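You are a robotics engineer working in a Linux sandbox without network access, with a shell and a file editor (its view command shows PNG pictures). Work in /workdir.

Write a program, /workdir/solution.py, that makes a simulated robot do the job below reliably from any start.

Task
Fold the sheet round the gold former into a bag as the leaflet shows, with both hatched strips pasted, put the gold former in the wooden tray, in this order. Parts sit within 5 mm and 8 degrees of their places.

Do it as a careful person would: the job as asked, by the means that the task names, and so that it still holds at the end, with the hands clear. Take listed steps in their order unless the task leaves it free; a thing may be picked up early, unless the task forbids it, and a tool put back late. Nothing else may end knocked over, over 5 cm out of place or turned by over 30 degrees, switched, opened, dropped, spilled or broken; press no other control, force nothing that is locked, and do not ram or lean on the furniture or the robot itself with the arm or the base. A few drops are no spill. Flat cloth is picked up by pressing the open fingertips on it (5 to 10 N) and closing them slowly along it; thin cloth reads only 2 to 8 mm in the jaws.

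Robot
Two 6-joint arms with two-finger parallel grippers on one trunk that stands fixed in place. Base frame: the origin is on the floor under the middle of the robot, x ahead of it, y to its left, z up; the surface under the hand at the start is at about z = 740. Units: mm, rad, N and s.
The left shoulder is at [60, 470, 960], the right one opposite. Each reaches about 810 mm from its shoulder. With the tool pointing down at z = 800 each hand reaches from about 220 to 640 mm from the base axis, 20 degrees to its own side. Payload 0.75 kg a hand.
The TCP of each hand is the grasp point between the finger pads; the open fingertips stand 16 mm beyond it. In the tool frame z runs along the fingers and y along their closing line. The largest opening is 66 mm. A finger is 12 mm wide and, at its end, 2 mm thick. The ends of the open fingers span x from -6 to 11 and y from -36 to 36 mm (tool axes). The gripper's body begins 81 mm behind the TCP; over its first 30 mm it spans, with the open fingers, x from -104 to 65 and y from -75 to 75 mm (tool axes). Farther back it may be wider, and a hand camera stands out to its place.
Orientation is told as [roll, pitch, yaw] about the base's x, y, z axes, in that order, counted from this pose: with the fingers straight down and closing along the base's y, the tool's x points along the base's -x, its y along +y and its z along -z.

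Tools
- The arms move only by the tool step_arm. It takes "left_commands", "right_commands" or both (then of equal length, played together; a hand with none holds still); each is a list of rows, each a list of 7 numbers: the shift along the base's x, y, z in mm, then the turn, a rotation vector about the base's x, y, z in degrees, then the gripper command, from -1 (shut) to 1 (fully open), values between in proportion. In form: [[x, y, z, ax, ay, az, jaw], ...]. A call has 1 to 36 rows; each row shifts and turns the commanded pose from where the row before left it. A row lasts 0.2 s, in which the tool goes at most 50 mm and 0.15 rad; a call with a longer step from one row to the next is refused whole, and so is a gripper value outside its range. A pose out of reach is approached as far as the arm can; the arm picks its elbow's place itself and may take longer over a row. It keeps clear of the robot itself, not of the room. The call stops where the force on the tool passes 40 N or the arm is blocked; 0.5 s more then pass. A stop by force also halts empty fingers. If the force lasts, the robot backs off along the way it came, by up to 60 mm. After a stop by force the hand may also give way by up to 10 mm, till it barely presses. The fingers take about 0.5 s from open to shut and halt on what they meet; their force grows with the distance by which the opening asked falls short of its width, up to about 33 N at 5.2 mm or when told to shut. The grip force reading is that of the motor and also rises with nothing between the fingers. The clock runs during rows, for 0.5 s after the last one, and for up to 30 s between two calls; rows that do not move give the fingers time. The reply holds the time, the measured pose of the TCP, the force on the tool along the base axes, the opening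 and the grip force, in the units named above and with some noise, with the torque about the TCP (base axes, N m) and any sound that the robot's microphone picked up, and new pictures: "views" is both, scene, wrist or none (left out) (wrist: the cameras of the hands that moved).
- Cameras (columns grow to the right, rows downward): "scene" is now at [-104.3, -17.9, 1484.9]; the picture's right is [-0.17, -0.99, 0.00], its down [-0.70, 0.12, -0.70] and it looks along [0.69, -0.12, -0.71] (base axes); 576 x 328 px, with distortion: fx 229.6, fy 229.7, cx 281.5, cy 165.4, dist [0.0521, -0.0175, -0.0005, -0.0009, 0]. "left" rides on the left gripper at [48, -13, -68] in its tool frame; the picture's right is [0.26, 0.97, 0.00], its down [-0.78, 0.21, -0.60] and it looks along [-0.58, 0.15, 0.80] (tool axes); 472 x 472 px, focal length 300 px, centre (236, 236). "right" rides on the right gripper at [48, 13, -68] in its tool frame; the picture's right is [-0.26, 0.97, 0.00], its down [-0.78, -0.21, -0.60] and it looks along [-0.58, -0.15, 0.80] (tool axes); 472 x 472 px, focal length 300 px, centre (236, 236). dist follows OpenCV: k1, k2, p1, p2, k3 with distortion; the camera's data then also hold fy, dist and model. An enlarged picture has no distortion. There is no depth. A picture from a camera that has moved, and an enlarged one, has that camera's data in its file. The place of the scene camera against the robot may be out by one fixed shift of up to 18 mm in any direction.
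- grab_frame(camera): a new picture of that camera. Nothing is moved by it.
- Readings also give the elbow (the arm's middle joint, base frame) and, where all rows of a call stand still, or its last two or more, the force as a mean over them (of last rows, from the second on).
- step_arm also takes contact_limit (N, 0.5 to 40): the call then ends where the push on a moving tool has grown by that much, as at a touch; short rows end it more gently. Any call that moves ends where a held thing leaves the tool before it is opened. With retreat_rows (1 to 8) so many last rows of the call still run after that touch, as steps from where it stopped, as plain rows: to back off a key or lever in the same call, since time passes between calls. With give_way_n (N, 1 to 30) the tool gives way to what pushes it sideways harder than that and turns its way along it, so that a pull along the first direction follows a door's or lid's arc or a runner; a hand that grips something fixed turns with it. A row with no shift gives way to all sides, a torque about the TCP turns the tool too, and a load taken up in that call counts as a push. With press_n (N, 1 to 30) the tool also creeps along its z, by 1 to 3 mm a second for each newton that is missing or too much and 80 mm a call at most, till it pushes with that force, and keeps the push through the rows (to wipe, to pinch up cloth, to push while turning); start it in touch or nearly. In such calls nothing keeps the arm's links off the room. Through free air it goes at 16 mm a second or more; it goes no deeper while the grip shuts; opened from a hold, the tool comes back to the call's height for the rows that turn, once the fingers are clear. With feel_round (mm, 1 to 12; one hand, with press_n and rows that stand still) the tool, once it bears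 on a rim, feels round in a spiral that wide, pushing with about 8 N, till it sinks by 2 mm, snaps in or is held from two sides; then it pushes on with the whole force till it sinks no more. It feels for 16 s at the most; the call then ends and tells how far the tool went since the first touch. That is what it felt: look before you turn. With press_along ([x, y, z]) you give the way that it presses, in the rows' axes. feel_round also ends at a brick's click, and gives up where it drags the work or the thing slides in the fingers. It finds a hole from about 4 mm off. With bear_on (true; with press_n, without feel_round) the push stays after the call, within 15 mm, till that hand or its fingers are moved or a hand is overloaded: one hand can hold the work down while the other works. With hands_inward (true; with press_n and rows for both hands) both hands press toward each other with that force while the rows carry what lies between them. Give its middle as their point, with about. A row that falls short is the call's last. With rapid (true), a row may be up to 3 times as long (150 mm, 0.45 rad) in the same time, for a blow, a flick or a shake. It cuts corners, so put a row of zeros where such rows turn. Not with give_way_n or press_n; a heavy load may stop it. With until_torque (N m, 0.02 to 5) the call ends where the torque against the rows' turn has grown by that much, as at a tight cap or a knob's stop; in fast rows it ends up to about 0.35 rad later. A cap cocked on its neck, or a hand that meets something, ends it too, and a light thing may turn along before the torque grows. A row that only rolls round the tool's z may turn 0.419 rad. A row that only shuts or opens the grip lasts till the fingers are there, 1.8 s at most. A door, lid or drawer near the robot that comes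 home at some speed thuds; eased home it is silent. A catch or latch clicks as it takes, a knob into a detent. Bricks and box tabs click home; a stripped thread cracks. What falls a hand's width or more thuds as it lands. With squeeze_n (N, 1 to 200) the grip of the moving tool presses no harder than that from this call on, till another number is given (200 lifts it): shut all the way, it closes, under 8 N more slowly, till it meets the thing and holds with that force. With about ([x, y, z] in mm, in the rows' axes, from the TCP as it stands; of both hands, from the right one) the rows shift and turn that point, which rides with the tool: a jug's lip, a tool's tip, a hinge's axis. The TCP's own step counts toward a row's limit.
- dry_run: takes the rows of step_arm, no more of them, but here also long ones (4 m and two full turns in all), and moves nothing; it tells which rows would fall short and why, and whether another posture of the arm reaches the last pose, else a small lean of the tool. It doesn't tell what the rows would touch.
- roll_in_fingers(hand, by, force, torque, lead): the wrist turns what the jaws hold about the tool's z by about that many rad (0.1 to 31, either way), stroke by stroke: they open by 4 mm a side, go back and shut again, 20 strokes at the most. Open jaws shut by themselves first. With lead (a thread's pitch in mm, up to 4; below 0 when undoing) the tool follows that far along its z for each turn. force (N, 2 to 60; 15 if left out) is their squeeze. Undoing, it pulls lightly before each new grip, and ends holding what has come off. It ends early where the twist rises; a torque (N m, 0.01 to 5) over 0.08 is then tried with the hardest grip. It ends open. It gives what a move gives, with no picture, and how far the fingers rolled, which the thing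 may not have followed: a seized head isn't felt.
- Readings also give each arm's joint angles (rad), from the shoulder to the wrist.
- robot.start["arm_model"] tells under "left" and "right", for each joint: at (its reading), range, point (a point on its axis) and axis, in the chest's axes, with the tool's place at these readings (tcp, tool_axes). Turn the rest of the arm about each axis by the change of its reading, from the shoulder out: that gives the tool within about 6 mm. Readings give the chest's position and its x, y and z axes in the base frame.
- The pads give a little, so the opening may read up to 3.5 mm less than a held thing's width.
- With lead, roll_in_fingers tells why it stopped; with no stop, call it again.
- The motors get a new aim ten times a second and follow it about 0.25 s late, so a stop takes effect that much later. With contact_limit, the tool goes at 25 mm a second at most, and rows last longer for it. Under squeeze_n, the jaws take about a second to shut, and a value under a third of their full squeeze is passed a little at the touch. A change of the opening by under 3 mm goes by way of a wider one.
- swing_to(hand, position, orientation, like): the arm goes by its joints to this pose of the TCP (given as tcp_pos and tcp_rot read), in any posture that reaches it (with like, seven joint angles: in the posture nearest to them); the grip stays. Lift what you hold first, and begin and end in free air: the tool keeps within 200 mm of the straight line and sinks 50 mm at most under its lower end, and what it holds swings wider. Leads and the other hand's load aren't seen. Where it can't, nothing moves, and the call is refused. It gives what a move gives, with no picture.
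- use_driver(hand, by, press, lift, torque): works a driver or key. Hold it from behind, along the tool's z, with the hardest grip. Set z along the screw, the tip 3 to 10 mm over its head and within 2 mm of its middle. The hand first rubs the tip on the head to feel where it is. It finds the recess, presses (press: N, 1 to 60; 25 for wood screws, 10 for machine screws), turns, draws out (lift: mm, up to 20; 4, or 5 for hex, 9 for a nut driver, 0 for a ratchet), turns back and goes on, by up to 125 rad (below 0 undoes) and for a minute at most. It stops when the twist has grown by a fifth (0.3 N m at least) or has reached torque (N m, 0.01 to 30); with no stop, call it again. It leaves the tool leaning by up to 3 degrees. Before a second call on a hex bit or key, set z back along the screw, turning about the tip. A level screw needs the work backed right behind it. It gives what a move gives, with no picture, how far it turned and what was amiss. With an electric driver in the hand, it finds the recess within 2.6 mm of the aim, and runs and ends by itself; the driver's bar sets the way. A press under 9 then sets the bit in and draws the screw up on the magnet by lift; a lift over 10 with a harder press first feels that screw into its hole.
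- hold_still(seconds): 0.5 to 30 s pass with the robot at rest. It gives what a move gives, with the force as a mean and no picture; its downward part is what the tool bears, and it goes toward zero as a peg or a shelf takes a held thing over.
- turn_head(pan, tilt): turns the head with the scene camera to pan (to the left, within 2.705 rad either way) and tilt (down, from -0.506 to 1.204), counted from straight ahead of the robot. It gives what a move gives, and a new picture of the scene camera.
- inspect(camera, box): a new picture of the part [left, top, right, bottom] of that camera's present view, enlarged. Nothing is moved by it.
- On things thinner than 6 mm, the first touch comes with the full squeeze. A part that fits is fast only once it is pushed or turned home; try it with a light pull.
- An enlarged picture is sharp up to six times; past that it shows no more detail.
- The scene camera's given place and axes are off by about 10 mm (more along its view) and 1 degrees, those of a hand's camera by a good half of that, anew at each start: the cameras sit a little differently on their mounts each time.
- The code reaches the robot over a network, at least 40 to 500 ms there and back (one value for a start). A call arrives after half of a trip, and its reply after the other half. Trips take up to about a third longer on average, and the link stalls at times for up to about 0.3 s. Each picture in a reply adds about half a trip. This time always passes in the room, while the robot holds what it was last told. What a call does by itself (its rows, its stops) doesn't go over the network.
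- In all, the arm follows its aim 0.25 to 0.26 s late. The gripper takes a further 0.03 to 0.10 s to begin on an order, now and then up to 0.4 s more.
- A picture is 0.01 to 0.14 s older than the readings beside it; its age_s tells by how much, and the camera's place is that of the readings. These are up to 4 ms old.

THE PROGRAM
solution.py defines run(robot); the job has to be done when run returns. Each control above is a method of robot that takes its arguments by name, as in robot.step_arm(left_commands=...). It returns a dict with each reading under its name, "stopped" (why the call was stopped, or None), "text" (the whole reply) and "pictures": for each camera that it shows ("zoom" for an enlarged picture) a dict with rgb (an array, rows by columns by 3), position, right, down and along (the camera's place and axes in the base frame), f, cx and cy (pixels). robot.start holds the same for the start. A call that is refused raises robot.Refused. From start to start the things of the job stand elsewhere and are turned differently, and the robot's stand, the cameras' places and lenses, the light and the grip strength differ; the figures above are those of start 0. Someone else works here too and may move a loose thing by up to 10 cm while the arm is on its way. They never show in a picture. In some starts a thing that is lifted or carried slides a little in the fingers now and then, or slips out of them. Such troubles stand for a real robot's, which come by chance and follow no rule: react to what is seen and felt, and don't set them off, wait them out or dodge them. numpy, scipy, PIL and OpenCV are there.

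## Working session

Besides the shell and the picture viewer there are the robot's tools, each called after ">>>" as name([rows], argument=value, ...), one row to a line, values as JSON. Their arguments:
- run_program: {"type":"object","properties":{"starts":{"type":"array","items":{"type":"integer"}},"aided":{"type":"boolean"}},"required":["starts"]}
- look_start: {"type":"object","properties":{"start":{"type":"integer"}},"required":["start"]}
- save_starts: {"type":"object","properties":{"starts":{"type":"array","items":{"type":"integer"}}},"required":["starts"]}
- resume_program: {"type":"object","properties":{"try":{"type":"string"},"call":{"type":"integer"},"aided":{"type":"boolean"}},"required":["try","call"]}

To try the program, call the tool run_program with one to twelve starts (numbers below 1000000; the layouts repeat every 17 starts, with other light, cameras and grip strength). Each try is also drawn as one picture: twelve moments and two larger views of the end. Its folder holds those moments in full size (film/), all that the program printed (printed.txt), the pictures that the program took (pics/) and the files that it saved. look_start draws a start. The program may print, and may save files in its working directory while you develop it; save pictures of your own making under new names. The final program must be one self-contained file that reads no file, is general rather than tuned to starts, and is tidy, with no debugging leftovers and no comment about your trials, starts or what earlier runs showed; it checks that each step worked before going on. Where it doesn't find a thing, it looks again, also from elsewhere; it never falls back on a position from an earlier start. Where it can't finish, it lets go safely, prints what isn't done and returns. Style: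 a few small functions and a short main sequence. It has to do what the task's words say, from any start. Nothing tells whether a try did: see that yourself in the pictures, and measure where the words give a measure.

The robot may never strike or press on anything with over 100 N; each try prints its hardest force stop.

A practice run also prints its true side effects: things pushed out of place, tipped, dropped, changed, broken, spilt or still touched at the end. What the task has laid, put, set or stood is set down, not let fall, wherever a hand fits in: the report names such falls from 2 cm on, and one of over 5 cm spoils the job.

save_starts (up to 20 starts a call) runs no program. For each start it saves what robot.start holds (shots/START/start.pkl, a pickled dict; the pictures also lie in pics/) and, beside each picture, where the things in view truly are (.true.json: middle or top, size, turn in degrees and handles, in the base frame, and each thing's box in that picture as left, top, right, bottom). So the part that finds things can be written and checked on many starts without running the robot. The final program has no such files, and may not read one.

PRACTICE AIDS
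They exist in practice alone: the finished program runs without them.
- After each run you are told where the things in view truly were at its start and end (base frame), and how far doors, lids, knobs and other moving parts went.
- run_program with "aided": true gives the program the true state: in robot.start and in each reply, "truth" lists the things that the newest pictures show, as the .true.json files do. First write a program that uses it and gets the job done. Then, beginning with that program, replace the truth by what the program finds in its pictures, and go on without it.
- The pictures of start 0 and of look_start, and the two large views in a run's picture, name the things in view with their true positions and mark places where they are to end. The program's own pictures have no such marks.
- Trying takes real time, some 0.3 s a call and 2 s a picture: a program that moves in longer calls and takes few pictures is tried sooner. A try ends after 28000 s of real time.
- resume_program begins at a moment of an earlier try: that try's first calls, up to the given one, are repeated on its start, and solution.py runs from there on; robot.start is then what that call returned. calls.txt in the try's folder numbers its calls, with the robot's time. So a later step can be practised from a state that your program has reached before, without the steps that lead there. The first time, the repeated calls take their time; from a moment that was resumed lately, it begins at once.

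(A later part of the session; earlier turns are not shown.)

```bash
cd /workdir; cat src/vision.py src/survey.py
```

```text
# ---------------------------------------------------------------- pictures

class View:
    """An undistorted picture with its camera's place and the colour measures that the fits use."""

    def __init__(self, picture):
        self.rgb = np.asarray(picture['rgb'])
        self.pos = np.array(picture['position'], float)
        axes = np.array([picture['right'], picture['down'], picture['along']], float).T
        self.axes = rot(rotvec(axes))
        self.f, self.centre = float(picture['f']), np.array([picture['cx'], picture['cy']]) - 0.5
        im = cv2.GaussianBlur(self.rgb.astype(np.float32), (0, 0), 0.8)
        top, low = im.max(2), im.min(2)
        pale = (top - low < 0.35 * top) & (top > 0.45 * np.percentile(top, 95))
        white = np.median(im[pale], axis=0) if pale.sum() > 200 else np.full(3, 150.0)
        r, g, b = np.moveaxis(im / white.astype(np.float32), 2, 0)
        self.light = np.log((r + g + b) / 3 + 0.25)
        self.yellow = ((r + g) / 2 - b) / ((r + g) / 2 + 0.08)
        self.tint = (r + g) / 2 - b
        self.hue = (r - g) / np.maximum(r - b, 0.02)
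        self.red = (r - g > 0.33 * (r + 0.08)) & (self.hue > 0.8)
        self.blue = b - r > 0.35 * (b + 0.08)
        self.dark = (np.maximum(r, b) < 0.42) & (self.yellow < 0.25)
        self.gold = (self.yellow > 0.33) & (self.hue < 0.38)
        self.wood = (self.yellow > 0.17) & (self.hue > 0.44) & (self.hue < 0.8) & ~self.dark

    def project(self, points, pos=None, axes=None):
        d = (np.asarray(points) - (self.pos if pos is None else pos)) @ (self.axes if axes is None else axes)
        return self.centre + self.f * d[..., :2] / np.maximum(d[..., 2:], 1.0)

    def ray(self, pixel):
        d = (np.asarray(pixel, float) - self.centre) / self.f
        return np.concatenate([d, np.ones(d.shape[:-1] + (1,))], -1) @ self.axes.T

    def on_level(self, pixel, z):
        d = self.ray(pixel)
        return self.pos + d * (z - self.pos[2]) / d[..., 2:]

    def inside(self, pixel, margin=2):
        h, w = self.light.shape
        return ((pixel > margin) & (pixel < [w - 1 - margin, h - 1 - margin])).all(-1)

    def sample(self, image, pixel):
        pixel = np.atleast_2d(np.asarray(pixel, np.float32))
        grid = np.clip(pixel.reshape(pixel.shape[0], -1, 2), -9, 9999)
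        out = cv2.remap(image.astype(np.float32), grid, None, cv2.INTER_LINEAR, borderMode=cv2.BORDER_REPLICATE)
        return out.reshape(pixel.shape[:-1])


WHITE, GOLD, WOOD = range(3)
COLOUR, PAPER, LINE, FOLD = range(4)  # kinds of edges


def find_edges(view, pixel, normal, kind, reach):
    """For each model point, up to three offsets along its normal at which the picture has an edge of its kind."""
    steps = np.arange(-reach - 4, reach + 5)
    grid = pixel[:, None] + steps[None, :, None] * normal[:, None]
    light, tint = view.sample(view.light, grid), view.sample(view.tint, grid)
    blocked = (view.sample(view.dark, grid) > 0.5) | ~view.inside(grid, 0)

    def at(a, k):
        return a[:, 4 + k:a.shape[1] - 4 + k]
    dims = (at(light, -1) - at(light, 1) + at(light, -2) - at(light, 2)) / 2
    pales = (at(tint, -1) - at(tint, 1) + at(tint, -2) - at(tint, 2)) / 2
    ridge = np.minimum(at(light, -2) + at(light, -3), at(light, 2) + at(light, 3)) / 2 - at(light, 0)
    score = np.choose(kind[:, None], [pales / 0.07, np.maximum(dims - pales, -0.6 * dims) / 0.035,
                                      ridge / 0.025, np.abs(dims) / 0.04])
    covered = np.any([at(blocked, k) for k in range(-4, 5)], 0)
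    peak = (score[:, 1:-1] > score[:, :-2]) & (score[:, 1:-1] >= score[:, 2:]) & ~covered[:, 1:-1]
    height = np.where(peak, score[:, 1:-1], 0)
    best = np.argsort(-height, 1)[:, :3]
    a, b, c = (np.take_along_axis(score, best + k, 1) for k in range(3))
    offset = best + 1 - reach + np.clip(0.5 * (a - c) / np.minimum(a - 2 * b + c, -1e-6), -0.5, 0.5)
    height = np.take_along_axis(height, best, 1)
    offset[(height < 1) | (height < 0.4 * height[:, :1])] = np.nan
    return offset, ~covered[:, reach]


def hidden(points, eye, polygons):
    """Which points lie behind one of the flat convex polygons, seen from the eye."""
    ray = points - eye
    length = np.linalg.norm(ray, axis=1)
    out = np.zeros(len(points), bool)
    for p in polygons:
        n = np.cross(p[1] - p[0], p[2] - p[1])
        t = ((p[0] - eye) @ n) / (ray @ n + 1e-9)
        inward = np.cross(n, np.roll(p, -1, 0) - p)
        within = ((eye + t[:, None] * ray) @ inward.T > (p * inward).sum(1)).all(1)
        out |= within & (t > 0) & ((1 - t) * length > 0.6)
    return out


def paint(view, model, state, *camera):
    """The colours that a model would show in a view."""
    image = np.zeros(view.light.shape, np.uint8)
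    for body, colour in model.layers(model.corners(state), view.pos):
        cv2.fillConvexPoly(image, cv2.convexHull(np.round(view.project(body, *camera)).astype(np.int32)), colour)
    return image


class Fit:
    """Lays a wire model on the edges of one picture.

    The unknowns are the model's state and six numbers that correct the camera (turn about a pivot, shift).
    spread is their prior standard deviation; a zero keeps one fixed.
    """

    def __init__(self, view, model, state, spread, turn=0.0, shift=0.0, pivot=None):
        self.view, self.model = view, model
        self.prior = np.r_[state, np.zeros(6)]
        self.x = self.prior.copy()
        self.spread = np.r_[np.broadcast_to(spread, len(state)), [turn] * 3, [shift] * 3]
        self.free = np.flatnonzero(self.spread)
        self.pivot = view.pos if pivot is None else pivot
        self.share, self.count = 0.0, 0
        self.information = np.zeros((len(self.x), len(self.x)))

    @property
    def state(self):
        return self.x[:-6].copy()

    def camera(self, x=None):
        x = self.x if x is None else x
        r = rot(x[-6:-3])
        return self.pivot + r @ (self.view.pos - self.pivot) + x[-3:], r @ self.view.axes

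    def samples(self, kinds):
        """Points along the visible edges, as weights on the model's corners, with pixel, outward normal and kind."""
        view, (pos, axes) = self.view, self.camera()
        corners = self.model.corners(self.state)
        weights, ahead, middle, kind = [], [], [], []
        for i, j, k, inner in self.model.edges(corners, pos):
            if k in kinds:
                size = view.f / max(np.linalg.norm((corners[i] + corners[j]) / 2 - pos), 80)
                n = int(np.clip(np.linalg.norm(corners[j] - corners[i]) * size / 6, 1, 40))
                w = np.zeros((n, len(corners)))
                w[:, j] = (np.arange(n) + 0.7) / (n + 0.4)
                w[:, i] = 1 - w[:, j]
                weights.append(w)
                ahead += [unit(corners[j] - corners[i])] * n
                middle += [inner] * n
                kind += [k] * n
        weights = np.vstack(weights)
        points = weights @ corners
        pixel = view.project(points, pos, axes)
        normal = (view.project(points + ahead, pos, axes) - pixel)[:, ::-1] * [1, -1]
        normal /= np.linalg.norm(normal, axis=1, keepdims=True) + 1e-9
        inward = view.project(0.98 * points + 0.02 * np.array(middle), pos, axes) - pixel
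        normal *= np.where((normal * inward).sum(1) > 0, -1, 1)[:, None]
        seen = view.inside(pixel) & ((points - pos) @ axes[:, 2] > 25)
        seen &= ~hidden(points, pos, self.model.faces(corners))
        return weights[seen], pixel[seen], normal[seen], np.array(kind)[seen]

    def centre_on(self, mask, bodies, reach):
        """Shifts the camera so that the image of these convex bodies covers the mask best."""
        view, (pos, axes) = self.view, self.camera()
        shape = np.zeros(np.array(mask.shape) // 4 + 2 * (reach // 4), np.float32)
        for body in bodies:
            hull = cv2.convexHull(np.round(view.project(body, pos, axes) / 4 + reach // 4).astype(np.int32))
            cv2.fillConvexPoly(shape, hull, 1.0)
        votes = np.where(mask, 1, np.where(view.dark, 0, -1)).astype(np.float32)
        votes = cv2.resize(votes, (mask.shape[1] // 4, mask.shape[0] // 4), interpolation=cv2.INTER_AREA)
        score = cv2.matchTemplate(shape, votes, cv2.TM_CCORR)
        offsets = np.abs(np.arange(len(score)) - reach // 4)
        best = cv2.minMaxLoc(score - 0.2 * (offsets + offsets[:, None]))[3]
        shift = 4 * (np.array(best) - reach // 4)
        depth = (np.vstack(bodies).mean(0) - pos) @ axes[:, 2]
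        self.x[-3:] += axes[:, :2] @ shift * depth / view.f
        return self

    def refine(self, reaches, kinds=(COLOUR, PAPER, LINE, FOLD)):
        for reach in reaches:
            weights, pixel, normal, kind = self.samples(kinds)
            if len(pixel) < 6:
                self.share, self.count = 0.0, 0
                break
            offsets, clear = find_edges(self.view, pixel, normal, kind, reach)

            def moved(x):
                now = self.view.project(weights @ self.model.corners(x[:-6]), *self.camera(x))
                return ((now - pixel) * normal).sum(1)
            steps = np.diag(self.spread)[self.free]
            slope = np.array([moved(self.x + 0.01 * s) * 100 for s in steps]).reshape(len(steps), len(pixel)).T
            pull = (self.prior - self.x)[self.free] / self.spread[self.free]
            d = np.zeros(len(steps))
            for scale in np.geomspace(reach, max(1.0, reach / 5), 6):
                miss = np.nan_to_num(offsets - (slope @ d)[:, None], nan=1e3)
                miss = miss[np.arange(len(miss)), np.abs(miss).argmin(1)]
                w = 1 / (1 + (miss / scale) ** 2) ** 2 / (4 + scale ** 2)
                normal_matrix = slope.T @ (slope * w[:, None])
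                d += np.linalg.solve(normal_matrix + np.eye(len(d)), slope.T @ (w * miss) + pull - d)
            self.x += d @ steps
            self.count = int((np.abs(miss) < 1.5).sum())
            self.share = self.count / max(clear.sum(), 1)
            self.information[np.ix_(self.free, self.free)] = normal_matrix / np.outer(*[self.spread[self.free]] * 2)
        return self

    def scan(self, k, values):
        """The value of one unknown at which the edges that it moves, and the gold that it hides, suit the picture best."""
        view, support = self.view, []
        votes = np.where(view.dark, 0, np.clip((view.yellow - 0.25) / 0.15, -1, 1))
        for value in values:
            self.x[k] = value
            moving = (self.model.corners(self.state + (np.arange(len(self.state)) == k))
                      != self.model.corners(self.state)).any(1)
            weights, pixel, normal, kind = self.samples((PAPER,))
            offsets, clear = find_edges(view, pixel, normal, kind, 5)
            hit = np.exp(-0.5 * (np.nan_to_num(offsets, nan=9) / 2) ** 2).max(1)
            gold = paint(view, self.model, self.state, *self.camera()) == GOLD
            support.append((hit - 0.4)[(weights @ moving > 0.25) & clear].sum() + votes[gold].sum() / 40)
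        self.x[k] = self.prior[k] = values[np.argmax(support)]
        print('   scan', k, (support - max(support)).round().astype(int))  # DBG
        return self.x[k]


# ---------------------------------------------------------------- the sheet and the former

# State of the work: the sheet's place, the former's place on it, and the nine crease angles.
(X, Y, YAW, FORMER_U, FORMER_V, FORMER_YAW, L_SIDE, L_BACK, L_TUCK, L_POINT,
 R_SIDE, R_BACK, R_TUCK, R_POINT, BOTTOM) = range(15)
FLAT = np.r_[np.zeros(6), np.radians([11.4, 6.4, 0, 0, 11.4, 6.4, 0, 0, 20])]
BOX_FACES = [(0, 1, 3, 2), (4, 6, 7, 5), (0, 4, 5, 1), (2, 3, 7, 6), (0, 2, 6, 4), (1, 5, 7, 3)]


def box(us, vs, zs):
    return np.array([[u, v, z] for u in us for v in vs for z in zs], float)


def outline(corners, faces, eye):
    """The edges of a convex body that border its image."""
    sides = set()
    for face in faces:
        p = corners[list(face)]
        if np.cross(p[1] - p[0], p[2] - p[1]) @ (eye - p[0]) > 0:
            sides ^= {tuple(sorted(e)) for e in zip(face, face[1:] + face[:1])}
    return sides


BLOCK, HANDLE = box((-77.3, 92.7), (-49, 49), (1, 49)), box((92.7, 144.7), (-14, 14), (11, 39))


def back_to_front(parts, eye):
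    return sorted(parts, key=lambda part: -np.linalg.norm(part[0].mean(0) - eye))


class Work:
    """Wire model of sheet and former. Sheet axes: u toward the handle, v to its left, z up from the table."""

    @staticmethod
    def place(state, points):
        return np.asarray(points, float) @ rz(state[YAW]).T + [state[X], state[Y], TABLE]

    @staticmethod
    def wing(state, sign):
        """Root, outward direction and inner normal of the side flap and of the back flap on one side."""
        k = L_SIDE if sign > 0 else R_SIDE
        root, out = np.array([0, sign * 50.0, 0.5]), []
        for angle in (state[k], state[k] + state[k + 1]):
            along = np.array([0, sign * np.cos(angle), np.sin(angle)])
            out.append((root, along, np.array([0, -sign * np.sin(angle), np.cos(angle)])))
            root = root + along * (50.0 if sign > 0 else 51.3)
        return out

    @staticmethod
    def bottom(state, a, v=0.0):
        return np.array([-81.4 - a * np.cos(state[BOTTOM]), v, 0.5 + a * np.sin(state[BOTTOM])])

    def corners(self, state):
        former = np.vstack([BLOCK, HANDLE]) @ rz(state[FORMER_YAW]).T + [state[FORMER_U], state[FORMER_V], 0]
        p = [[-81.4, -50, 0.5], [81.5, -50, 0.5], [81.5, 50, 0.5], [-81.4, 50, 0.5]]
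        p += [self.bottom(state, a, v) for a, v in ((0, 49), (48, 32), (48, -32), (0, -49))]
        for sign, k in ((1, L_TUCK), (-1, R_TUCK)):
            (r1, a1, n1), (r2, a2, n2) = self.wing(state, sign)
            p += [r1 - 78.6 * U, r2 - 78.6 * U, r2 + 81.5 * U, r1 + 81.5 * U]
            p += [r2 - 77 * U, r2 + 61.3 * a2 - 77 * U, r2 + 61.3 * a2 + 81.5 * U, r2 + 81.5 * U]
            d = 30 * (n1 * np.sin(state[k]) - U * np.cos(state[k])) - 78.6 * U
            p += [r1 + 1.5 * a1 - 78.6 * U, r1 + 13 * a1 + d, r2 - 13 * a1 + d, r2 - 1.5 * a1 - 78.6 * U]
            d = 34 * (n2 * np.sin(state[k + 1]) - U * np.cos(state[k + 1])) - 80 * U
            p += [r2 + a2 - 80 * U, r2 + 18.5 * a2 + d, r2 + 48.5 * a2 + d, r2 + 49 * a2 - 80 * U]
        p += [r2 + b * a2 + a * U + 0.5 * n2 for a, b in ((-70.5, 42.5), (-70.5, 58.8), (76, 58.8), (76, 42.5))]
        p += [self.bottom(state, a, v) + 0.5 * Z for a, v in ((22.3, 30.2), (40.3, 30.2), (40.3, -30.2), (22.3, -30.2))]
        return self.place(state, np.vstack([former, p]))

    def faces(self, corners):
        solids = [corners[k + np.array(f)] for k in (0, 8) for f in BOX_FACES]
        return solids + list(corners[16:56].reshape(-1, 4, 3))

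    @staticmethod
    def panels(corners, eye):
        """Middle and inner normal of each panel, and how squarely its inner side faces the eye."""
        panels = corners[16:].reshape(-1, 4, 3)
        middle = panels.mean(1)
        normal = np.cross(panels[:, 1] - panels[:, 0], panels[:, 2] - panels[:, 1])
        normal *= (np.array([1, 1, -1, -1, -1, -1, 1, 1, 1, 1, 1, 1]) / np.linalg.norm(normal, axis=1))[:, None]
        return middle, normal, ((eye - middle) * normal).sum(1) / np.linalg.norm(eye - middle, axis=1)

    def layers(self, corners, eye):
        """The convex parts with their colours, from back to front."""
        outer = corners[16:].reshape(-1, 4, 3)[self.panels(corners, eye)[2] < 0]
        return back_to_front([(corners[:8], GOLD), (corners[8:16], WOOD)], eye) + [(panel, WHITE) for panel in outer]

    def edges(self, corners, eye):
        out = [(i, j, COLOUR, corners[:8].mean(0)) for i, j in outline(corners, BOX_FACES, eye)]
        middle, normal, facing = self.panels(corners, eye)
        for k, cut in enumerate(((), (0, 1, 2)) + ((2,), (1, 2), (0, 1, 2), (0, 1, 2)) * 2):
            out += [(16 + 4 * k + e, 17 + 4 * k + e, PAPER, middle[k]) for e in cut]
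        for k, parent in ((1, 0), (3, 2), (4, 2), (5, 3), (7, 6), (8, 6), (9, 7)):
            if facing[k] * facing[parent] < 0:
                kind = PAPER
            else:
                kind = LINE if normal[k] @ normal[parent] > 0.9 else FOLD
            out.append((16 + 4 * k, 19 + 4 * k, kind, middle[k]))
        for k in (10, 11):
            if facing[k] > 0.3:
                out += [(16 + 4 * k + e, 16 + 4 * k + (e + 1) % 4, LINE, middle[k]) for e in range(4)]
        return out


WORK = Work()


class Solids:
    """Wire model of a thing made of convex bodies (points, faces, colour), to be found by the colour of the first.

    Its state is x, y and yaw; level is the height of its origin.
    """

    def __init__(self, *bodies, level=TABLE):
        self.points = np.vstack([body[0] for body in bodies])
        self.level, self.bodies, self.colour, first = level, [], bodies[0][2], 0
        for points, faces, colour in bodies:
            self.bodies.append((slice(first, first + len(points)), [tuple(first + k for k in f) for f in faces], colour))
            first += len(points)

    def corners(self, state):
        return self.points @ rz(state[2]).T + [state[0], state[1], self.level]

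    def faces(self, corners):
        return [corners[list(f)] for _, faces, colour in self.bodies if colour != self.colour for f in faces]

    def layers(self, corners, eye):
        return back_to_front([(corners[part], colour) for part, _, colour in self.bodies], eye)

    def edges(self, corners, eye):
        return [(i, j, COLOUR, corners[part].mean(0)) for part, faces, colour in self.bodies if colour == self.colour
                for i, j in outline(corners, faces, eye)]


def cylinder(radius, low, high, colour, n=24):
    a = 2 * np.pi * np.arange(n) / n
    points = np.array([[radius * np.cos(t), radius * np.sin(t), z] for z in (low, high) for t in a])
    walls = [(k, (k + 1) % n, n + (k + 1) % n, n + k) for k in range(n)]
    return points, walls + [tuple(range(n - 1, -1, -1)), tuple(range(n, 2 * n))], colour


FINGER = np.array([[x[k], y[k], (-30, 16.1)[k]] for x in ((-18, -1.9), (17.6, 8.2))
                   for y in ((37.7, 33.4), (55, 35.2)) for k in (0, 1)])
FINGERS = Solids((FINGER, BOX_FACES, None), (FINGER[[2, 3, 0, 1, 6, 7, 4, 5]] * [1, -1, 1], BOX_FACES, None), level=0)
FORMER = Solids((BLOCK, BOX_FACES, GOLD), (HANDLE, BOX_FACES, WOOD))
WRAPPED_FORMER = Solids((box((81.5, 92.7), (-49, 49), (1, 49)), BOX_FACES, GOLD), (HANDLE, BOX_FACES, WOOD),
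                        (box((-80, 81.5), (-50, 50), (0, 50)), BOX_FACES, WHITE))
TRAY = Solids((box((-145, 145), (-75, 75), (0, 20)), BOX_FACES, WOOD))
HOLDER = Solids(cylinder(40, 0, 7, WOOD), cylinder(29, 7, 74, WOOD), cylinder(19, 74, 144, WHITE))


# ---------------------------------------------------------------- finding things, and tying cameras and arms together

class Eye:
    """The scene camera, turned to the table once. It gives enlarged pictures round a place."""

    def __init__(self, robot):
        self.robot = robot
        self.picture = robot.turn_head(pan=0.2, tilt=0.9)['pictures']['scene']
        self.whole = View(self.picture)
        self.errors = np.zeros(6)

    def camera(self, _, errors):
        return self.whole.pos + errors[3:], rot(errors[:3]) @ self.whole.axes

    def look(self, place, width):
        whole, (pos, axes) = self.whole, self.camera(None, self.errors)
        n = (whole.project(place, pos, axes) - whole.centre) / whole.f
        k1, k2 = self.picture.get('dist', (0, 0))[:2]
        size = np.array(whole.light.shape[::-1])
        half = size / 2 * np.clip(width * whole.f / ((place - pos) @ axes[:, 2]) / size[0], 1 / 6, 1)
        middle = np.clip(whole.centre + whole.f * n * (1 + k1 * (n @ n) + k2 * (n @ n) ** 2), half, size - half)
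        reply = self.robot.inspect(camera='scene', box=[int(k) for k in np.r_[middle - half, middle + half]])
        view = View(reply['pictures']['zoom'])
        view.pos, view.axes = pos, axes
        return view


def locate(view, model, yaws):
    """How well (0 to 1) the image of a model on the table can cover a patch of its colour, and where."""
    mask = (view.gold if model.colour == GOLD else view.wood).astype(np.uint8)
    mask = cv2.morphologyEx(cv2.morphologyEx(mask, cv2.MORPH_OPEN, np.ones((2, 2))), cv2.MORPH_CLOSE, np.ones((3, 3)))
    count, labels, stats, middles = cv2.connectedComponentsWithStats(mask)
    best = 0.0, np.zeros(3)
    for k in range(1, count):
        target = view.on_level(middles[k], TABLE + 25)[:2]
        if stats[k, cv2.CC_STAT_AREA] < 80 or not (190 < target[0] < 720 and -520 < target[1] < 700):
            continue
        patch = labels == k
        for yaw in yaws:
            trial = np.r_[target, yaw]
            for _ in range(2):
                m = cv2.moments((paint(view, model, trial) == model.colour).astype(np.uint8))
                if m['m00']:
                    trial[:2] += target - view.on_level(np.array([m['m10'], m['m01']]) / m['m00'], TABLE + 25)[:2]
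            image = paint(view, model, trial)
            right = np.where(image == model.colour, patch, (image == WOOD) & view.wood)
            score = np.count_nonzero(right) / np.count_nonzero(patch | (image != WHITE))
            if score > best[0]:
                best = score, trial
    return best


class Survey:
    """Finds the errors of arms and cameras from sightings of the work, which lies still at each of its stations."""
    ARM = np.r_[0.03, 0.03, 0.03, 0.045, 0.05, 0.08, 0.0015, [0.008] * 3, [7.0] * 3]
    EYE = np.r_[[0.015] * 3, [12.0] * 3]
    NOISE = np.r_[[0.0015] * 3, [0.3] * 3]

    def __init__(self, rig, eye):
        self.parts = {rig.left: np.arange(13), rig.right: np.arange(13, 26), eye: np.arange(26, 32)}
        self.spread = np.r_[self.ARM, self.ARM, self.EYE]
        self.prior, self.x = np.zeros(32), np.zeros(32)
        self.sightings = []
        self.solve()

    @property
    def station(self):
        return self.x[-3:].copy()

    def new_station(self, state, spread):
        self.prior, self.x = np.r_[self.prior, state[:3]], np.r_[self.x, state[:3]]
        self.spread = np.r_[self.spread, spread]

    def add(self, carrier, q, fit):
        """Takes in a fit of the work, or of the fingers, that had only the camera free."""
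        doubt = np.linalg.inv(fit.information[-6:, -6:] + 1e-6 * np.eye(6)) + np.diag(self.NOISE ** 2)
        weight = np.linalg.cholesky(np.linalg.inv(doubt)).T
        used = np.r_[self.parts[carrier], np.arange(-3, 0) + len(self.x)]
        state = fit.state if fit.model is WORK else None
        self.sightings.append((used, partial(self.miss, carrier, q, state, *fit.camera(), fit.pivot, weight)))
        self.solve()

    @staticmethod
    def miss(carrier, q, state, pos, axes, pivot, weight, x):
        p, r = carrier.camera(q, x[:-3])
        if state is not None:
            turn = rz(state[YAW] - x[-1])
            p, r = turn @ (p - [x[-3], x[-2], 0]) + [state[X], state[Y], 0], turn @ r
        turn = axes @ r.T
        return weight @ np.r_[rotvec(turn), pos + turn @ (pivot - p) - pivot]

    def solve(self):
        for _ in range(2):
            matrix, pull = np.eye(len(self.x)), (self.prior - self.x) / self.spread
            for used, miss in self.sightings:
                m = miss(self.x[used])
                slope = np.array([miss(self.x[used] + s) - m for s in np.diag(1e-3 * self.spread[used])]) * 1e3
                trust = 1 / (1 + m @ m / 20)
                matrix[np.ix_(used, used)] += trust * slope @ slope.T
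                pull[used] -= trust * slope @ m
            self.x += np.linalg.solve(matrix, pull) * self.spread
        for carrier, used in self.parts.items():
            carrier.errors = self.x[used]


def sight_work(view, state, turn, shift, pivot=None):
    """Fits the camera to the work at a known state, from a rough start if need be."""
    fits = [Fit(view, WORK, state, 0, turn, shift, pivot).refine((16, 8), (COLOUR,)).refine((8, 5, 3))]
    for reaches in ((12, 6), (40, 20, 10)):
        if fits[-1].share < 0.8:
            fit = Fit(view, WORK, state, 0, turn, shift, pivot).centre_on(view.gold, [WORK.corners(state)[:8]], 80)
            fits.append(fit.refine(reaches, (COLOUR,)).refine((12, 6, 4, 3)))
    return max(fits, key=lambda f: f.share)


def sight_fingers(arm, pictures):
    """Fits the hand camera to the open fingers, which stay sharp in the mean of several pictures."""
    view = View(dict(pictures[0], rgb=np.mean([p['rgb'] for p in pictures], 0).astype(np.uint8)))
    view.pos, view.axes = arm.camera(None, arm.errors)
    view.tint, view.dark = -0.7 * np.exp(view.light), np.zeros_like(view.dark)
    fits = [Fit(view, FINGERS, np.zeros(3), 0, 0.004, 6, np.zeros(3)).refine(reaches)
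            for reaches in ((45, 20, 10, 5), (16, 8, 5))]
    return max(fits, key=lambda f: f.count)
```

```bash
cd /workdir; cat src/room.py src/bench.py src/push.py
```

```text
# ---------------------------------------------------------------- keeping clear

OPEN = 66.0
HAND_BODY = np.vstack([box((-18, 25), np.linspace(-76, 76, 7), (-73, -100)),
                       box((45, 65), (-25, 0, 25), (-66, -111)),
                       box((-115, -85, -55), (-25, 0, 25), (-93, -140)),
                       box((-30, 30), (0,), (-130, -165, -200, -230)),
                       box((-15, 15), (-28, 28), (-130, -165, -200, -230))])
FINGER_BODY = np.vstack([box((-4, 10), (1,), (16,)), box((-12, 17), (3, 13), (-10,)), box((-26, 31), (6, 27), (-45,))])
DECK_FRONT, DECK_TOP = 180.0, 842.0


def hand_points(jaw):
    finger = FINGER_BODY + [0, jaw / 2, 0]
    return np.vstack([finger, finger * [1, -1, 1], HAND_BODY])


def carried(pose, points):
    """Points that ride with a pose, or with each of an array of poses."""
    return pose[0][..., None, :] + points @ np.swapaxes(pose[1], -1, -2)


def frame(station):
    """The pose of a thing that lies on the table at x, y and yaw."""
    return station[..., :3] * [1, 1, 0] + TABLE * Z, rz(station[..., YAW])


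def outside(*gaps):
    """Distance from a body, given how far each point lies beyond each of its bounds."""
    gaps = np.array(gaps)
    return np.sqrt((np.maximum(gaps, 0) ** 2).sum(0)) + np.minimum(gaps.max(0), 0)


class Way:
    """The poses that one point of a hand runs through in the base frame, with the jaws at some opening."""

    def __init__(self, places, turns, jaw, point):
        self.places, self.turns, self.jaw, self.point = places, turns, jaw, point

    def __getitem__(self, part):
        return Way(self.places[part], self.turns[part], self.jaw, self.point)

    def poses(self):
        return zip(self.places, self.turns)


class Stroke:
    """A way in the axes of the work. Heading, tilt and roll hold for all of its places, or are given for each."""

    def __init__(self, places, heading, tilt, roll=0, jaw=OPEN, point=TIP):
        self.places, self.jaw, self.point = np.array(places, float), jaw, np.array(point, float)
        self.turns = np.broadcast_to(hand(heading, tilt, roll), (len(self.places), 3, 3))

    def at(self, station):
        base = frame(station)
        return Way(carried(base, self.places), base[1][..., None, :, :] @ self.turns, self.jaw, self.point)

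    def riding(self, stations):
        """The way at the first of a row of stations, whose end then goes along with the work to the others."""
        way = self.at(stations)
        return Way(np.concatenate([way.places[..., 0, :-1, :], way.places[..., -1, :]], -2),
                   np.concatenate([way.turns[..., 0, :-1, :, :], way.turns[..., -1, :, :]], -3), self.jaw, self.point)


class Room:
    """What stands round the work: holder with bottle, tray, the leaflet and other things at the back."""

    def __init__(self):
        self.holder = self.tray = np.array([-500.0, 0, 0])  # out of the way until they have been seen
        self.back = 540.0

    def gaps(self, points):
        """Distance of each point from the nearest of these things."""
        x, y, z = np.moveaxis(points - TABLE * Z, -1, 0)
        across = np.hypot(x - self.holder[0], y - self.holder[1])
        local = np.abs((points[..., :2] - self.tray[:2]) @ rz(self.tray[2])[:2, :2])
        rim = outside(local[..., 0] - 142, local[..., 1] - 72)
        return np.min([outside(across - 40, z - 7), outside(across - 29, z - 74), outside(across - 22, z - 144),
                       outside(np.abs(rim) - 3, z - 20), outside(rim, z - 5),
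                       outside(self.back + 0.3 * z - x, -60 - y, z - 280), outside(self.back + 130 - x, z - 180),
                       outside(x - DECK_FRONT, z + TABLE - DECK_TOP)], axis=0)

    def hand_gap(self, arm, q, jaw):
        """Distance of a hand from these things and from the robot's deck, and of its body from the table."""
        shape = hand_points(jaw)
        points, read = carried(arm.pose(q, TCP), shape), carried(forward(arm.side, q), shape)
        deck = outside(read[..., 0] - DECK_FRONT, read[..., 2] - DECK_TOP)
        table = np.where(shape[:, 2] < -50, points[..., 2] - TABLE, np.inf)
        return np.min([self.gaps(points), deck, table], axis=(0, -1))

    def rate(self, arm, way, bend):
        """How comfortably (mm of room, the joints' leeway counted alike) an arm gets as far as each pose of a way."""
        q = arm.solve(way.places, way.turns, way.point, bend)
        smooth = np.logical_and.accumulate((np.abs(np.diff(q, axis=-2, prepend=q[..., :1, :])) < 1.6).all(-1), -1)
        room, q = np.full(smooth.shape, -99.0), q[smooth]
        room[smooth] = np.minimum(100 * leeway(q), self.hand_gap(arm, q, way.jaw))
        return np.minimum.accumulate(room, -1)

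    def best(self, arm, strokes, stations):
        """The room that an arm has for the best of several strokes, at each of an array of stations of the work."""
        return np.max([self.rate(arm, s.at(stations), bend)[..., -1] for s in strokes for bend in (1, -1)], 0)

    def clearance(self, shape, stations):
        return self.gaps(carried(frame(stations), shape)).min(-1)


def raised(arm, q, height):
    """The posture q with its wrist lifted to a height, and drawn in where it would be out of reach."""
    wrist = links(arm.side, q)[1] - SHOULDER[arm.side]
    wrist[2] = max(wrist[2], height - SHOULDER[arm.side][2])
    far = np.linalg.norm(wrist[:2])
    wrist[:2] *= np.clip(far, 240, np.sqrt(560 ** 2 - wrist[2] ** 2)) / far
    return np.r_[inverse(arm.side, SHOULDER[arm.side] + wrist - HAND * Z, DOWN)[:3], q[3:]]


# ---------------------------------------------------------------- the robot at its table

PLACE = np.array([10, 10, 0.1])
ALL_YAWS = np.radians(np.arange(-180, 180, 5))


class Bench:
    """Arms, scene camera and what is known of the things on the table."""

    def __init__(self, robot):
        self.robot, self.rig, self.room = robot, Rig(robot), Room()
        self.left, self.right = self.arms = self.rig.left, self.rig.right
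        self.move, self.grip = self.rig.move, self.rig.grip
        self.work = FLAT.copy()
        for arm in self.arms:
            self.rig.set_posture(arm, self.rest(1))
        self.eye = Eye(robot)
        self.survey = self.brace = None

    def at(self, *point):
        """A point given in the sheet's axes."""
        return WORK.place(self.work, point)

    def toward(self, *direction):
        return rz(self.work[YAW]) @ direction

    @staticmethod
    def rest(bend):
        return np.array([0, -0.3, 1.8, 0, 1.3 if bend > 0 else -0.5, 0])

    def gap(self, arm, q):
        """Distance of a hand from everything, the other hand and the level of the work's top included."""
        other = self.right if arm is self.left else self.left
        points = carried(arm.pose(q, TCP), hand_points(OPEN))
        return min(self.room.hand_gap(arm, q, OPEN), points[:, 2].min() - WORK.corners(self.work)[:, 2].max(),
                   cdist(points, carried(other.pose(point=TCP), hand_points(other.jaw))).min() - 15)

    def travel(self, arm, goal, margin=25.0, **options):
        """Takes the arm through free air to a posture, over the things on the table where need be."""
        arm.push = np.zeros(3)
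        if goal[4] * arm.aim[4] < 0:
            self.park(arm)
            self.rig.set_posture(arm, self.rest(goal[4]))
        out, down = self.way_up(arm, arm.aim, margin), self.way_up(arm, goal, margin)[::-1]
        wanted = min(margin, self.gap(arm, out[-1]) - 3, self.gap(arm, down[0]) - 3)
        routes = [[]] + [[raised(arm, out[-1], h), raised(arm, down[0], h)] for h in (1050, 1130, 1240)]
        routes.append([routes[-1][0], self.rest(goal[4]), routes[-1][1]])
        for route in routes:
            if min(self.gap(arm, q) for q in swing(out[-1], *route, down[0])) >= wanted:
                return self.rig.play({arm: swing(*out, *route, *down)}, **options)
        raise Trouble(f'no clear way for the {arm.side} arm')

    def way_up(self, arm, q, margin):
        """Postures that take the hand up from q, edging away from what is near, until it is in the clear."""
        way, (p, r) = [q], arm.pose(q)
        steps = np.array([[0, 0, 20], [8, 0, 20], [0, 8, 20], [-8, 0, 20], [0, -8, 20]])
        while len(way) < 10 and self.gap(arm, way[-1]) < margin + 15:
            higher = arm.solve(p + steps, r, bend=np.sign(q[4]))
            near = np.flatnonzero(np.abs(higher - way[-1]).max(1) < 1)
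            if not len(near):
                break
            k = near[np.minimum(self.room.hand_gap(arm, higher[near], OPEN), 15).argmax()]
            way.append(higher[k])
            p = p + steps[k]
        return way

    def park(self, *arms):
        for arm in arms or self.arms:
            if np.abs(arm.aim - self.rest(arm.aim[4])).max() > 0.1:
                self.travel(arm, self.rest(arm.aim[4]))

    def choose(self, arm, ways, bends=(1, -1)):
        """Room, number and wrist bend of the best of some ways: roomy enough, early in the list, bent as the arm is."""
        options = [(self.room.rate(arm, way, bend)[-1], k, bend) for k, way in enumerate(ways) for bend in bends]
        return max(options, key=lambda o: min(o[0], 15) - o[1] / len(ways) + 1.5 * o[2] * np.sign(arm.aim[4]))

    def approach(self, arm, ways, bends=(1, -1)):
        """Picks one of several ways, takes the hand to its first pose and returns its number."""
        room, k, bend = self.choose(arm, ways, bends)
        if room < -2:
            raise Trouble(f'no room for the {arm.side} hand')
        arm.jaw = ways[k].jaw
        self.travel(arm, arm.solve(ways[k].places[0], ways[k].turns[0], ways[k].point, bend))
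        return k

    def follow(self, arm, way, **options):
        return self.move(arm, *way.poses(), point=way.point, **options)

    def lift(self, arm, *shift):
        """Ends a push and draws the hand away by a shift in the sheet's axes."""
        arm.push, (p, r) = np.zeros(3), arm.pose(arm.aim)
        self.move(arm, (p + self.toward(*shift), r))

    def hand_view(self, arm, on_tool=False):
        """A new picture of a hand's camera, placed in the base frame or in the tool's axes."""
        view = View(self.robot.grab_frame(camera=arm.side)['pictures'][arm.side])
        view.pos, view.axes = arm.camera(None if on_tool else arm.q, arm.errors)
        return view

    def lookouts(self, state):
        """Views of a thing's last place and of the whole table by the scene camera, then by each hand that is free."""
        if state[X] > 0:
            yield self.eye.look(frame(state)[0], 700), None
        for width in (1350, 900):
            yield self.eye.look(np.array([410, 90, TABLE]), width), None
        for arm in self.arms:
            for turn in (0.3, 0.9) if arm.jaw or arm.width < 10 else ():
                self.travel(arm, np.array([turn, 0, 1.45, 0, 2, 0]))
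                view = self.hand_view(arm)
                self.park(arm)
                yield view, arm

    def search(self, name, model, state, yaws=ALL_YAWS, width=560, rough=None):
        """Finds a thing anywhere on the table, by a rough model first if one is given. Returns the fit."""
        spread = np.r_[PLACE * [1, 1, len(yaws) > 1], np.zeros(len(state) - 3)]
        for view, arm in self.lookouts(state):
            score, guess = locate(view, rough or model, yaws)
            print('   search', name, round(score, 2), guess[:3] * [1, 1, 57.3], end='')  # DBG
            if score > 0.35:
                guess = np.r_[guess, state[3:]]
                close = self.eye.look(frame(guess)[0] + 30 * Z, width)
                for v in (close, view) if arm else (close,):
                    fit = Fit(v, model, guess, spread).refine((16, 8), (COLOUR,)).refine((10, 5, 3))
                    print(' fit', round(fit.share, 2), fit.count, fit.state[:3] * [1, 1, 57.3]); show(fit, name)  # DBG
                    if fit.share > 0.35:
                        return fit
        raise Trouble(f'the {name} is not to be seen')

    def find_holder(self):
        self.room.holder = self.search('holder', HOLDER, self.room.holder, [0], 400).state

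    def find_tray(self):
        self.room.tray = self.search('tray', TRAY, self.room.tray, ALL_YAWS[18:54]).state

    def find_work(self):
        fit = self.search('sheet', WORK, self.work, rough=WRAPPED_FORMER if self.work[R_BACK] > 1 else FORMER)
        self.work = fit.state
        return fit

    def confirm(self, model, state, within=5):
        """Makes sure, with the hands on the spot, that a thing still lies where it was found."""
        view = self.eye.look(model.corners(state).mean(0), 560)
        fit = Fit(view, model, state, np.r_[0.06 * within * PLACE, np.zeros(len(state) - 3)]).refine((within, 3))
        print('   confirm', round(fit.share, 2), fit.count, (fit.state - state)[:3] * [1, 1, 57.3])  # DBG
        if fit.share < 0.35 or np.abs(model.corners(fit.state) - model.corners(state)).max() > within:
            show(fit, 'moved')  # DBG
            raise Trouble('a thing is not where it was expected')

    def viewpoints(self, arm, count):
        """Postures, as unlike as can be, from which the hand camera sees the work."""
        target, dice = self.at(0, 0, 35), np.random.default_rng(0)
        aside, tilt, roll, far = dice.uniform([-50, 0, -95, 190], [50, 60, 95, 320], (500, 4)).T
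        r = hand(arm.bearing(target) + aside, tilt, roll)
        q = arm.solve(target - r @ arm.mount[1] @ unit([0, -0.3, 1]) * far[:, None], r, arm.mount[0], 1)
        options = np.array([o for o in q[leeway(q) > 0.15] if self.gap(arm, o) > 45])
        if not len(options):
            return []
        chosen = [options.mean(0)]
        for _ in range(count):
            apart = np.linalg.norm((options[:, None] - chosen) * [2, 2, 2, 1, 1.5, 0.7], axis=2).min(1)
            chosen.append(options[apart.argmax()])
        return sorted(chosen[1:], key=lambda o: o[3] - 0.5 * o[5])

    def calibrate(self, arm, count):
        """Shows the flat work to the scene camera and then, from so many postures, to a hand's camera."""
        view = self.find_work().view
        self.survey.new_station(self.work, 5 * PLACE)
        self.survey.add(self.eye, None, sight_work(view, self.work, 0.02, 15))
        pictures, good, arm.jaw = [], 0, OPEN
        for q in self.viewpoints(arm, count):
            pictures.append(self.travel(arm, q, margin=42, views='wrist')['pictures'][arm.side])
            view = View(pictures[-1])
            view.pos, view.axes = arm.camera(arm.q, arm.errors)
            self.work[:3] = self.survey.station
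            fit = sight_work(view, self.work, 0.06, 10, arm.pose()[0])
            print(round(fit.share, 2), fit.x[-3:], end=' ')  # DBG
            if fit.share > 0.6:
                self.survey.add(arm, arm.q, fit)
                good += 1
        self.park(arm)
        if good < 0.6 * count:
            raise Trouble(f'the {arm.side} camera does not make out the sheet')
        fit = sight_fingers(arm, pictures)
        print('fingers', round(fit.share, 2))  # DBG
        if fit.share > 0.6:
            self.survey.add(arm, None, fit)
        self.work[:3] = self.survey.station
        self.confirm(WORK, self.work)


# ---------------------------------------------------------------- shifting the work to where the hands can get at it

class Push:
    """Fingertips bear on a point of the former and drive it, with its sheet, straight on or round a pivot."""
    SHARES = np.linspace(0, 1, 13)
    FARTHEST, WIDEST = 120, np.radians(72)

    def __init__(self, contact, heading, pivot=None):
        self.ahead, self.pivot, self.strokes = rz(np.radians(heading))[:, 0], pivot, []
        self.sense = 0 if pivot is None else np.sign((contact[0] - pivot) * heading)
        for tilt in (25, 0):
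            for aside in (0, 90, -90, 180) if self.sense else (0, 180):
                overhang = 0.4 - np.tan(np.radians(tilt)) * np.cos(np.radians(aside))
                touch = contact - self.ahead * (5 + 17 * max(overhang, 0))
                places = [touch - 10 * self.ahead + 55 * Z, touch - 10 * self.ahead, touch]
                self.strokes.append(Stroke(places, heading + aside, tilt, 0, 0 if self.sense else OPEN, (3, 0, 16)))

    def stations(self, start, shares=SHARES):
        turn = self.sense * self.WIDEST * shares
        if self.sense:
            local = np.c_[self.pivot * (1 - np.cos(turn)), -self.pivot * np.sin(turn), turn]
        else:
            local = np.outer(self.FARTHEST * shares, self.ahead)
        return carried((start, rz(start[..., YAW])), local)


def side_pushes(handle_pivot):
    return [Push((u, v * sign, z), 90 * sign, pivot) for sign in (1, -1)
            for u, v, z, pivot in ((8, -49.5, 32, None), (133, -14, 22, handle_pivot), (-64, -49.5, 32, 110))]


TUBE_PUSHES = [Push((92.7, 0, 32), 180)] + side_pushes(-88)
SHEET_PUSHES = [Push((92.7, 0, 32), 180)] + side_pushes(-50) + [Push((-77.3, 0, 32), 0)]
YAW_WEIGHT = np.array([1, 1, 130])


def footprint(state):
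    """Points along the edges of the work, in its own axes."""
    corners = WORK.corners(np.r_[0, 0, 0, state[3:]]) - TABLE * Z
    panels = corners[16:56].reshape(-1, 4, 3)
    edges = [panels + (np.roll(panels, 1, 1) - panels) * k / 3 for k in range(3)]
    return np.unique(np.vstack([corners[8:16], np.reshape(edges, (-1, 3))]).round(), axis=0)


def least_room(needs, stations):
    """The least of the rooms that several needs have at each station."""
    room = np.full(len(stations), 20.0)
    for need in needs:
        hopeful = room > -8
        if hopeful.any():
            room[hopeful] = np.minimum(room[hopeful], need(stations[hopeful]))
    return room


def outcomes(bench, pushes, starts):
    """All that one push can do from these stations: rows of station, cost, and numbers of start, push and share."""
    shape, rows = footprint(bench.work), []
    for k, push in enumerate(pushes):
        stations = push.stations(starts)
        gap = np.minimum.accumulate(bench.room.clearance(shape, stations[:, 1:]), 1)
        room = np.max([bench.room.rate(arm, s.riding(stations), 1) for arm in bench.arms for s in push.strokes], 0)[:, 3:]
        i, j = np.nonzero((gap > -10) & (room > 4))
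        cost = 4 * np.maximum(6 - gap[i, j], 0) + 2 * np.maximum(12 - room[i, j], 0)
        rows.append(np.c_[stations[i, j + 1], cost, i, np.full(len(i), k), j + 1])
    return np.vstack(rows)


def first_push(bench, pushes, goals, needs, enough):
    """Beam search for a short row of pushes that ends at a good station; returns the first one and its share."""
    tree = cKDTree(np.vstack([goals + [0, 0, 2 * np.pi * k] for k in (-1, 0, 1)]) * YAW_WEIGHT)
    beam = np.r_[bench.work[:2], wrap(bench.work[YAW]), np.zeros(4)][None]
    for depth in range(9):
        found = outcomes(bench, pushes, beam[:, :3])
        if not len(found):
            break
        if depth:
            parents = beam[found[:, 4].astype(int)]
            found[:, 3], found[:, 5:] = found[:, 3] + parents[:, 3], parents[:, 5:]
        distance = tree.query(found[:, :3] * YAW_WEIGHT)[0]
        near = found[distance < 20]
        room = least_room(needs, near[:, :3])
        if (room >= enough).any():
            best = near[np.where(room >= enough, room - 0.2 * near[:, 3] - 0.05 * near[:, 6], -np.inf).argmax()]
            print('   plan', depth + 1, best[:3] * [1, 1, 57.3], best[3:])  # DBG
            return pushes[int(best[5])], int(best[6])
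        found = found[np.argsort(distance + found[:, 3])]
        beam = found[np.sort(np.unique(np.round(found[:, :3] * YAW_WEIGHT / 35), axis=0, return_index=True)[1])[:30]]
    raise Trouble('the work cannot be pushed to where the hands can get at it')


def shove(bench, push, count):
    stations = push.stations(bench.work[:3])[:count + 1]
    ways = [stroke.riding(stations) for stroke in push.strokes]
    arm = max(bench.arms, key=lambda a: bench.choose(a, ways)[0])
    way = ways[bench.approach(arm, ways)]
    bench.confirm(WORK, bench.work)
    bench.follow(arm, way[1:2])
    bench.follow(arm, way[2:], free=False)
    bench.work[:3] = stations[-1]
    bench.lift(arm, *-8 * push.ahead)
    bench.park(arm)
    print('   pushed by', arm.side, 'to', stations[-1] * [1, 1, 57.3])  # DBG


def arrange(bench, pushes, needs, yaws):
    """Pushes the work about until it lies at one of these yaws (degrees) with room for what is to be done next."""
    grid = np.array(np.meshgrid(np.arange(335, 521, 15), np.arange(-100, 301, 20), np.radians(yaws))).reshape(3, -1).T
    room = least_room(needs, grid)
    enough = min(14, room.max() - 3)
    print('   stations', room.max(), (room >= enough).sum())  # DBG
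    if enough < -3:
        raise Trouble('there is no room on the table to work in')
    for _ in range(14):
        if least_room(needs, bench.work[None, :3])[0] >= max(enough - 5, -2):
            return
        shove(bench, *first_push(bench, pushes, grid[room >= enough], needs, enough))
        bench.find_work()
    raise Trouble('the work does not go where it is pushed')
```

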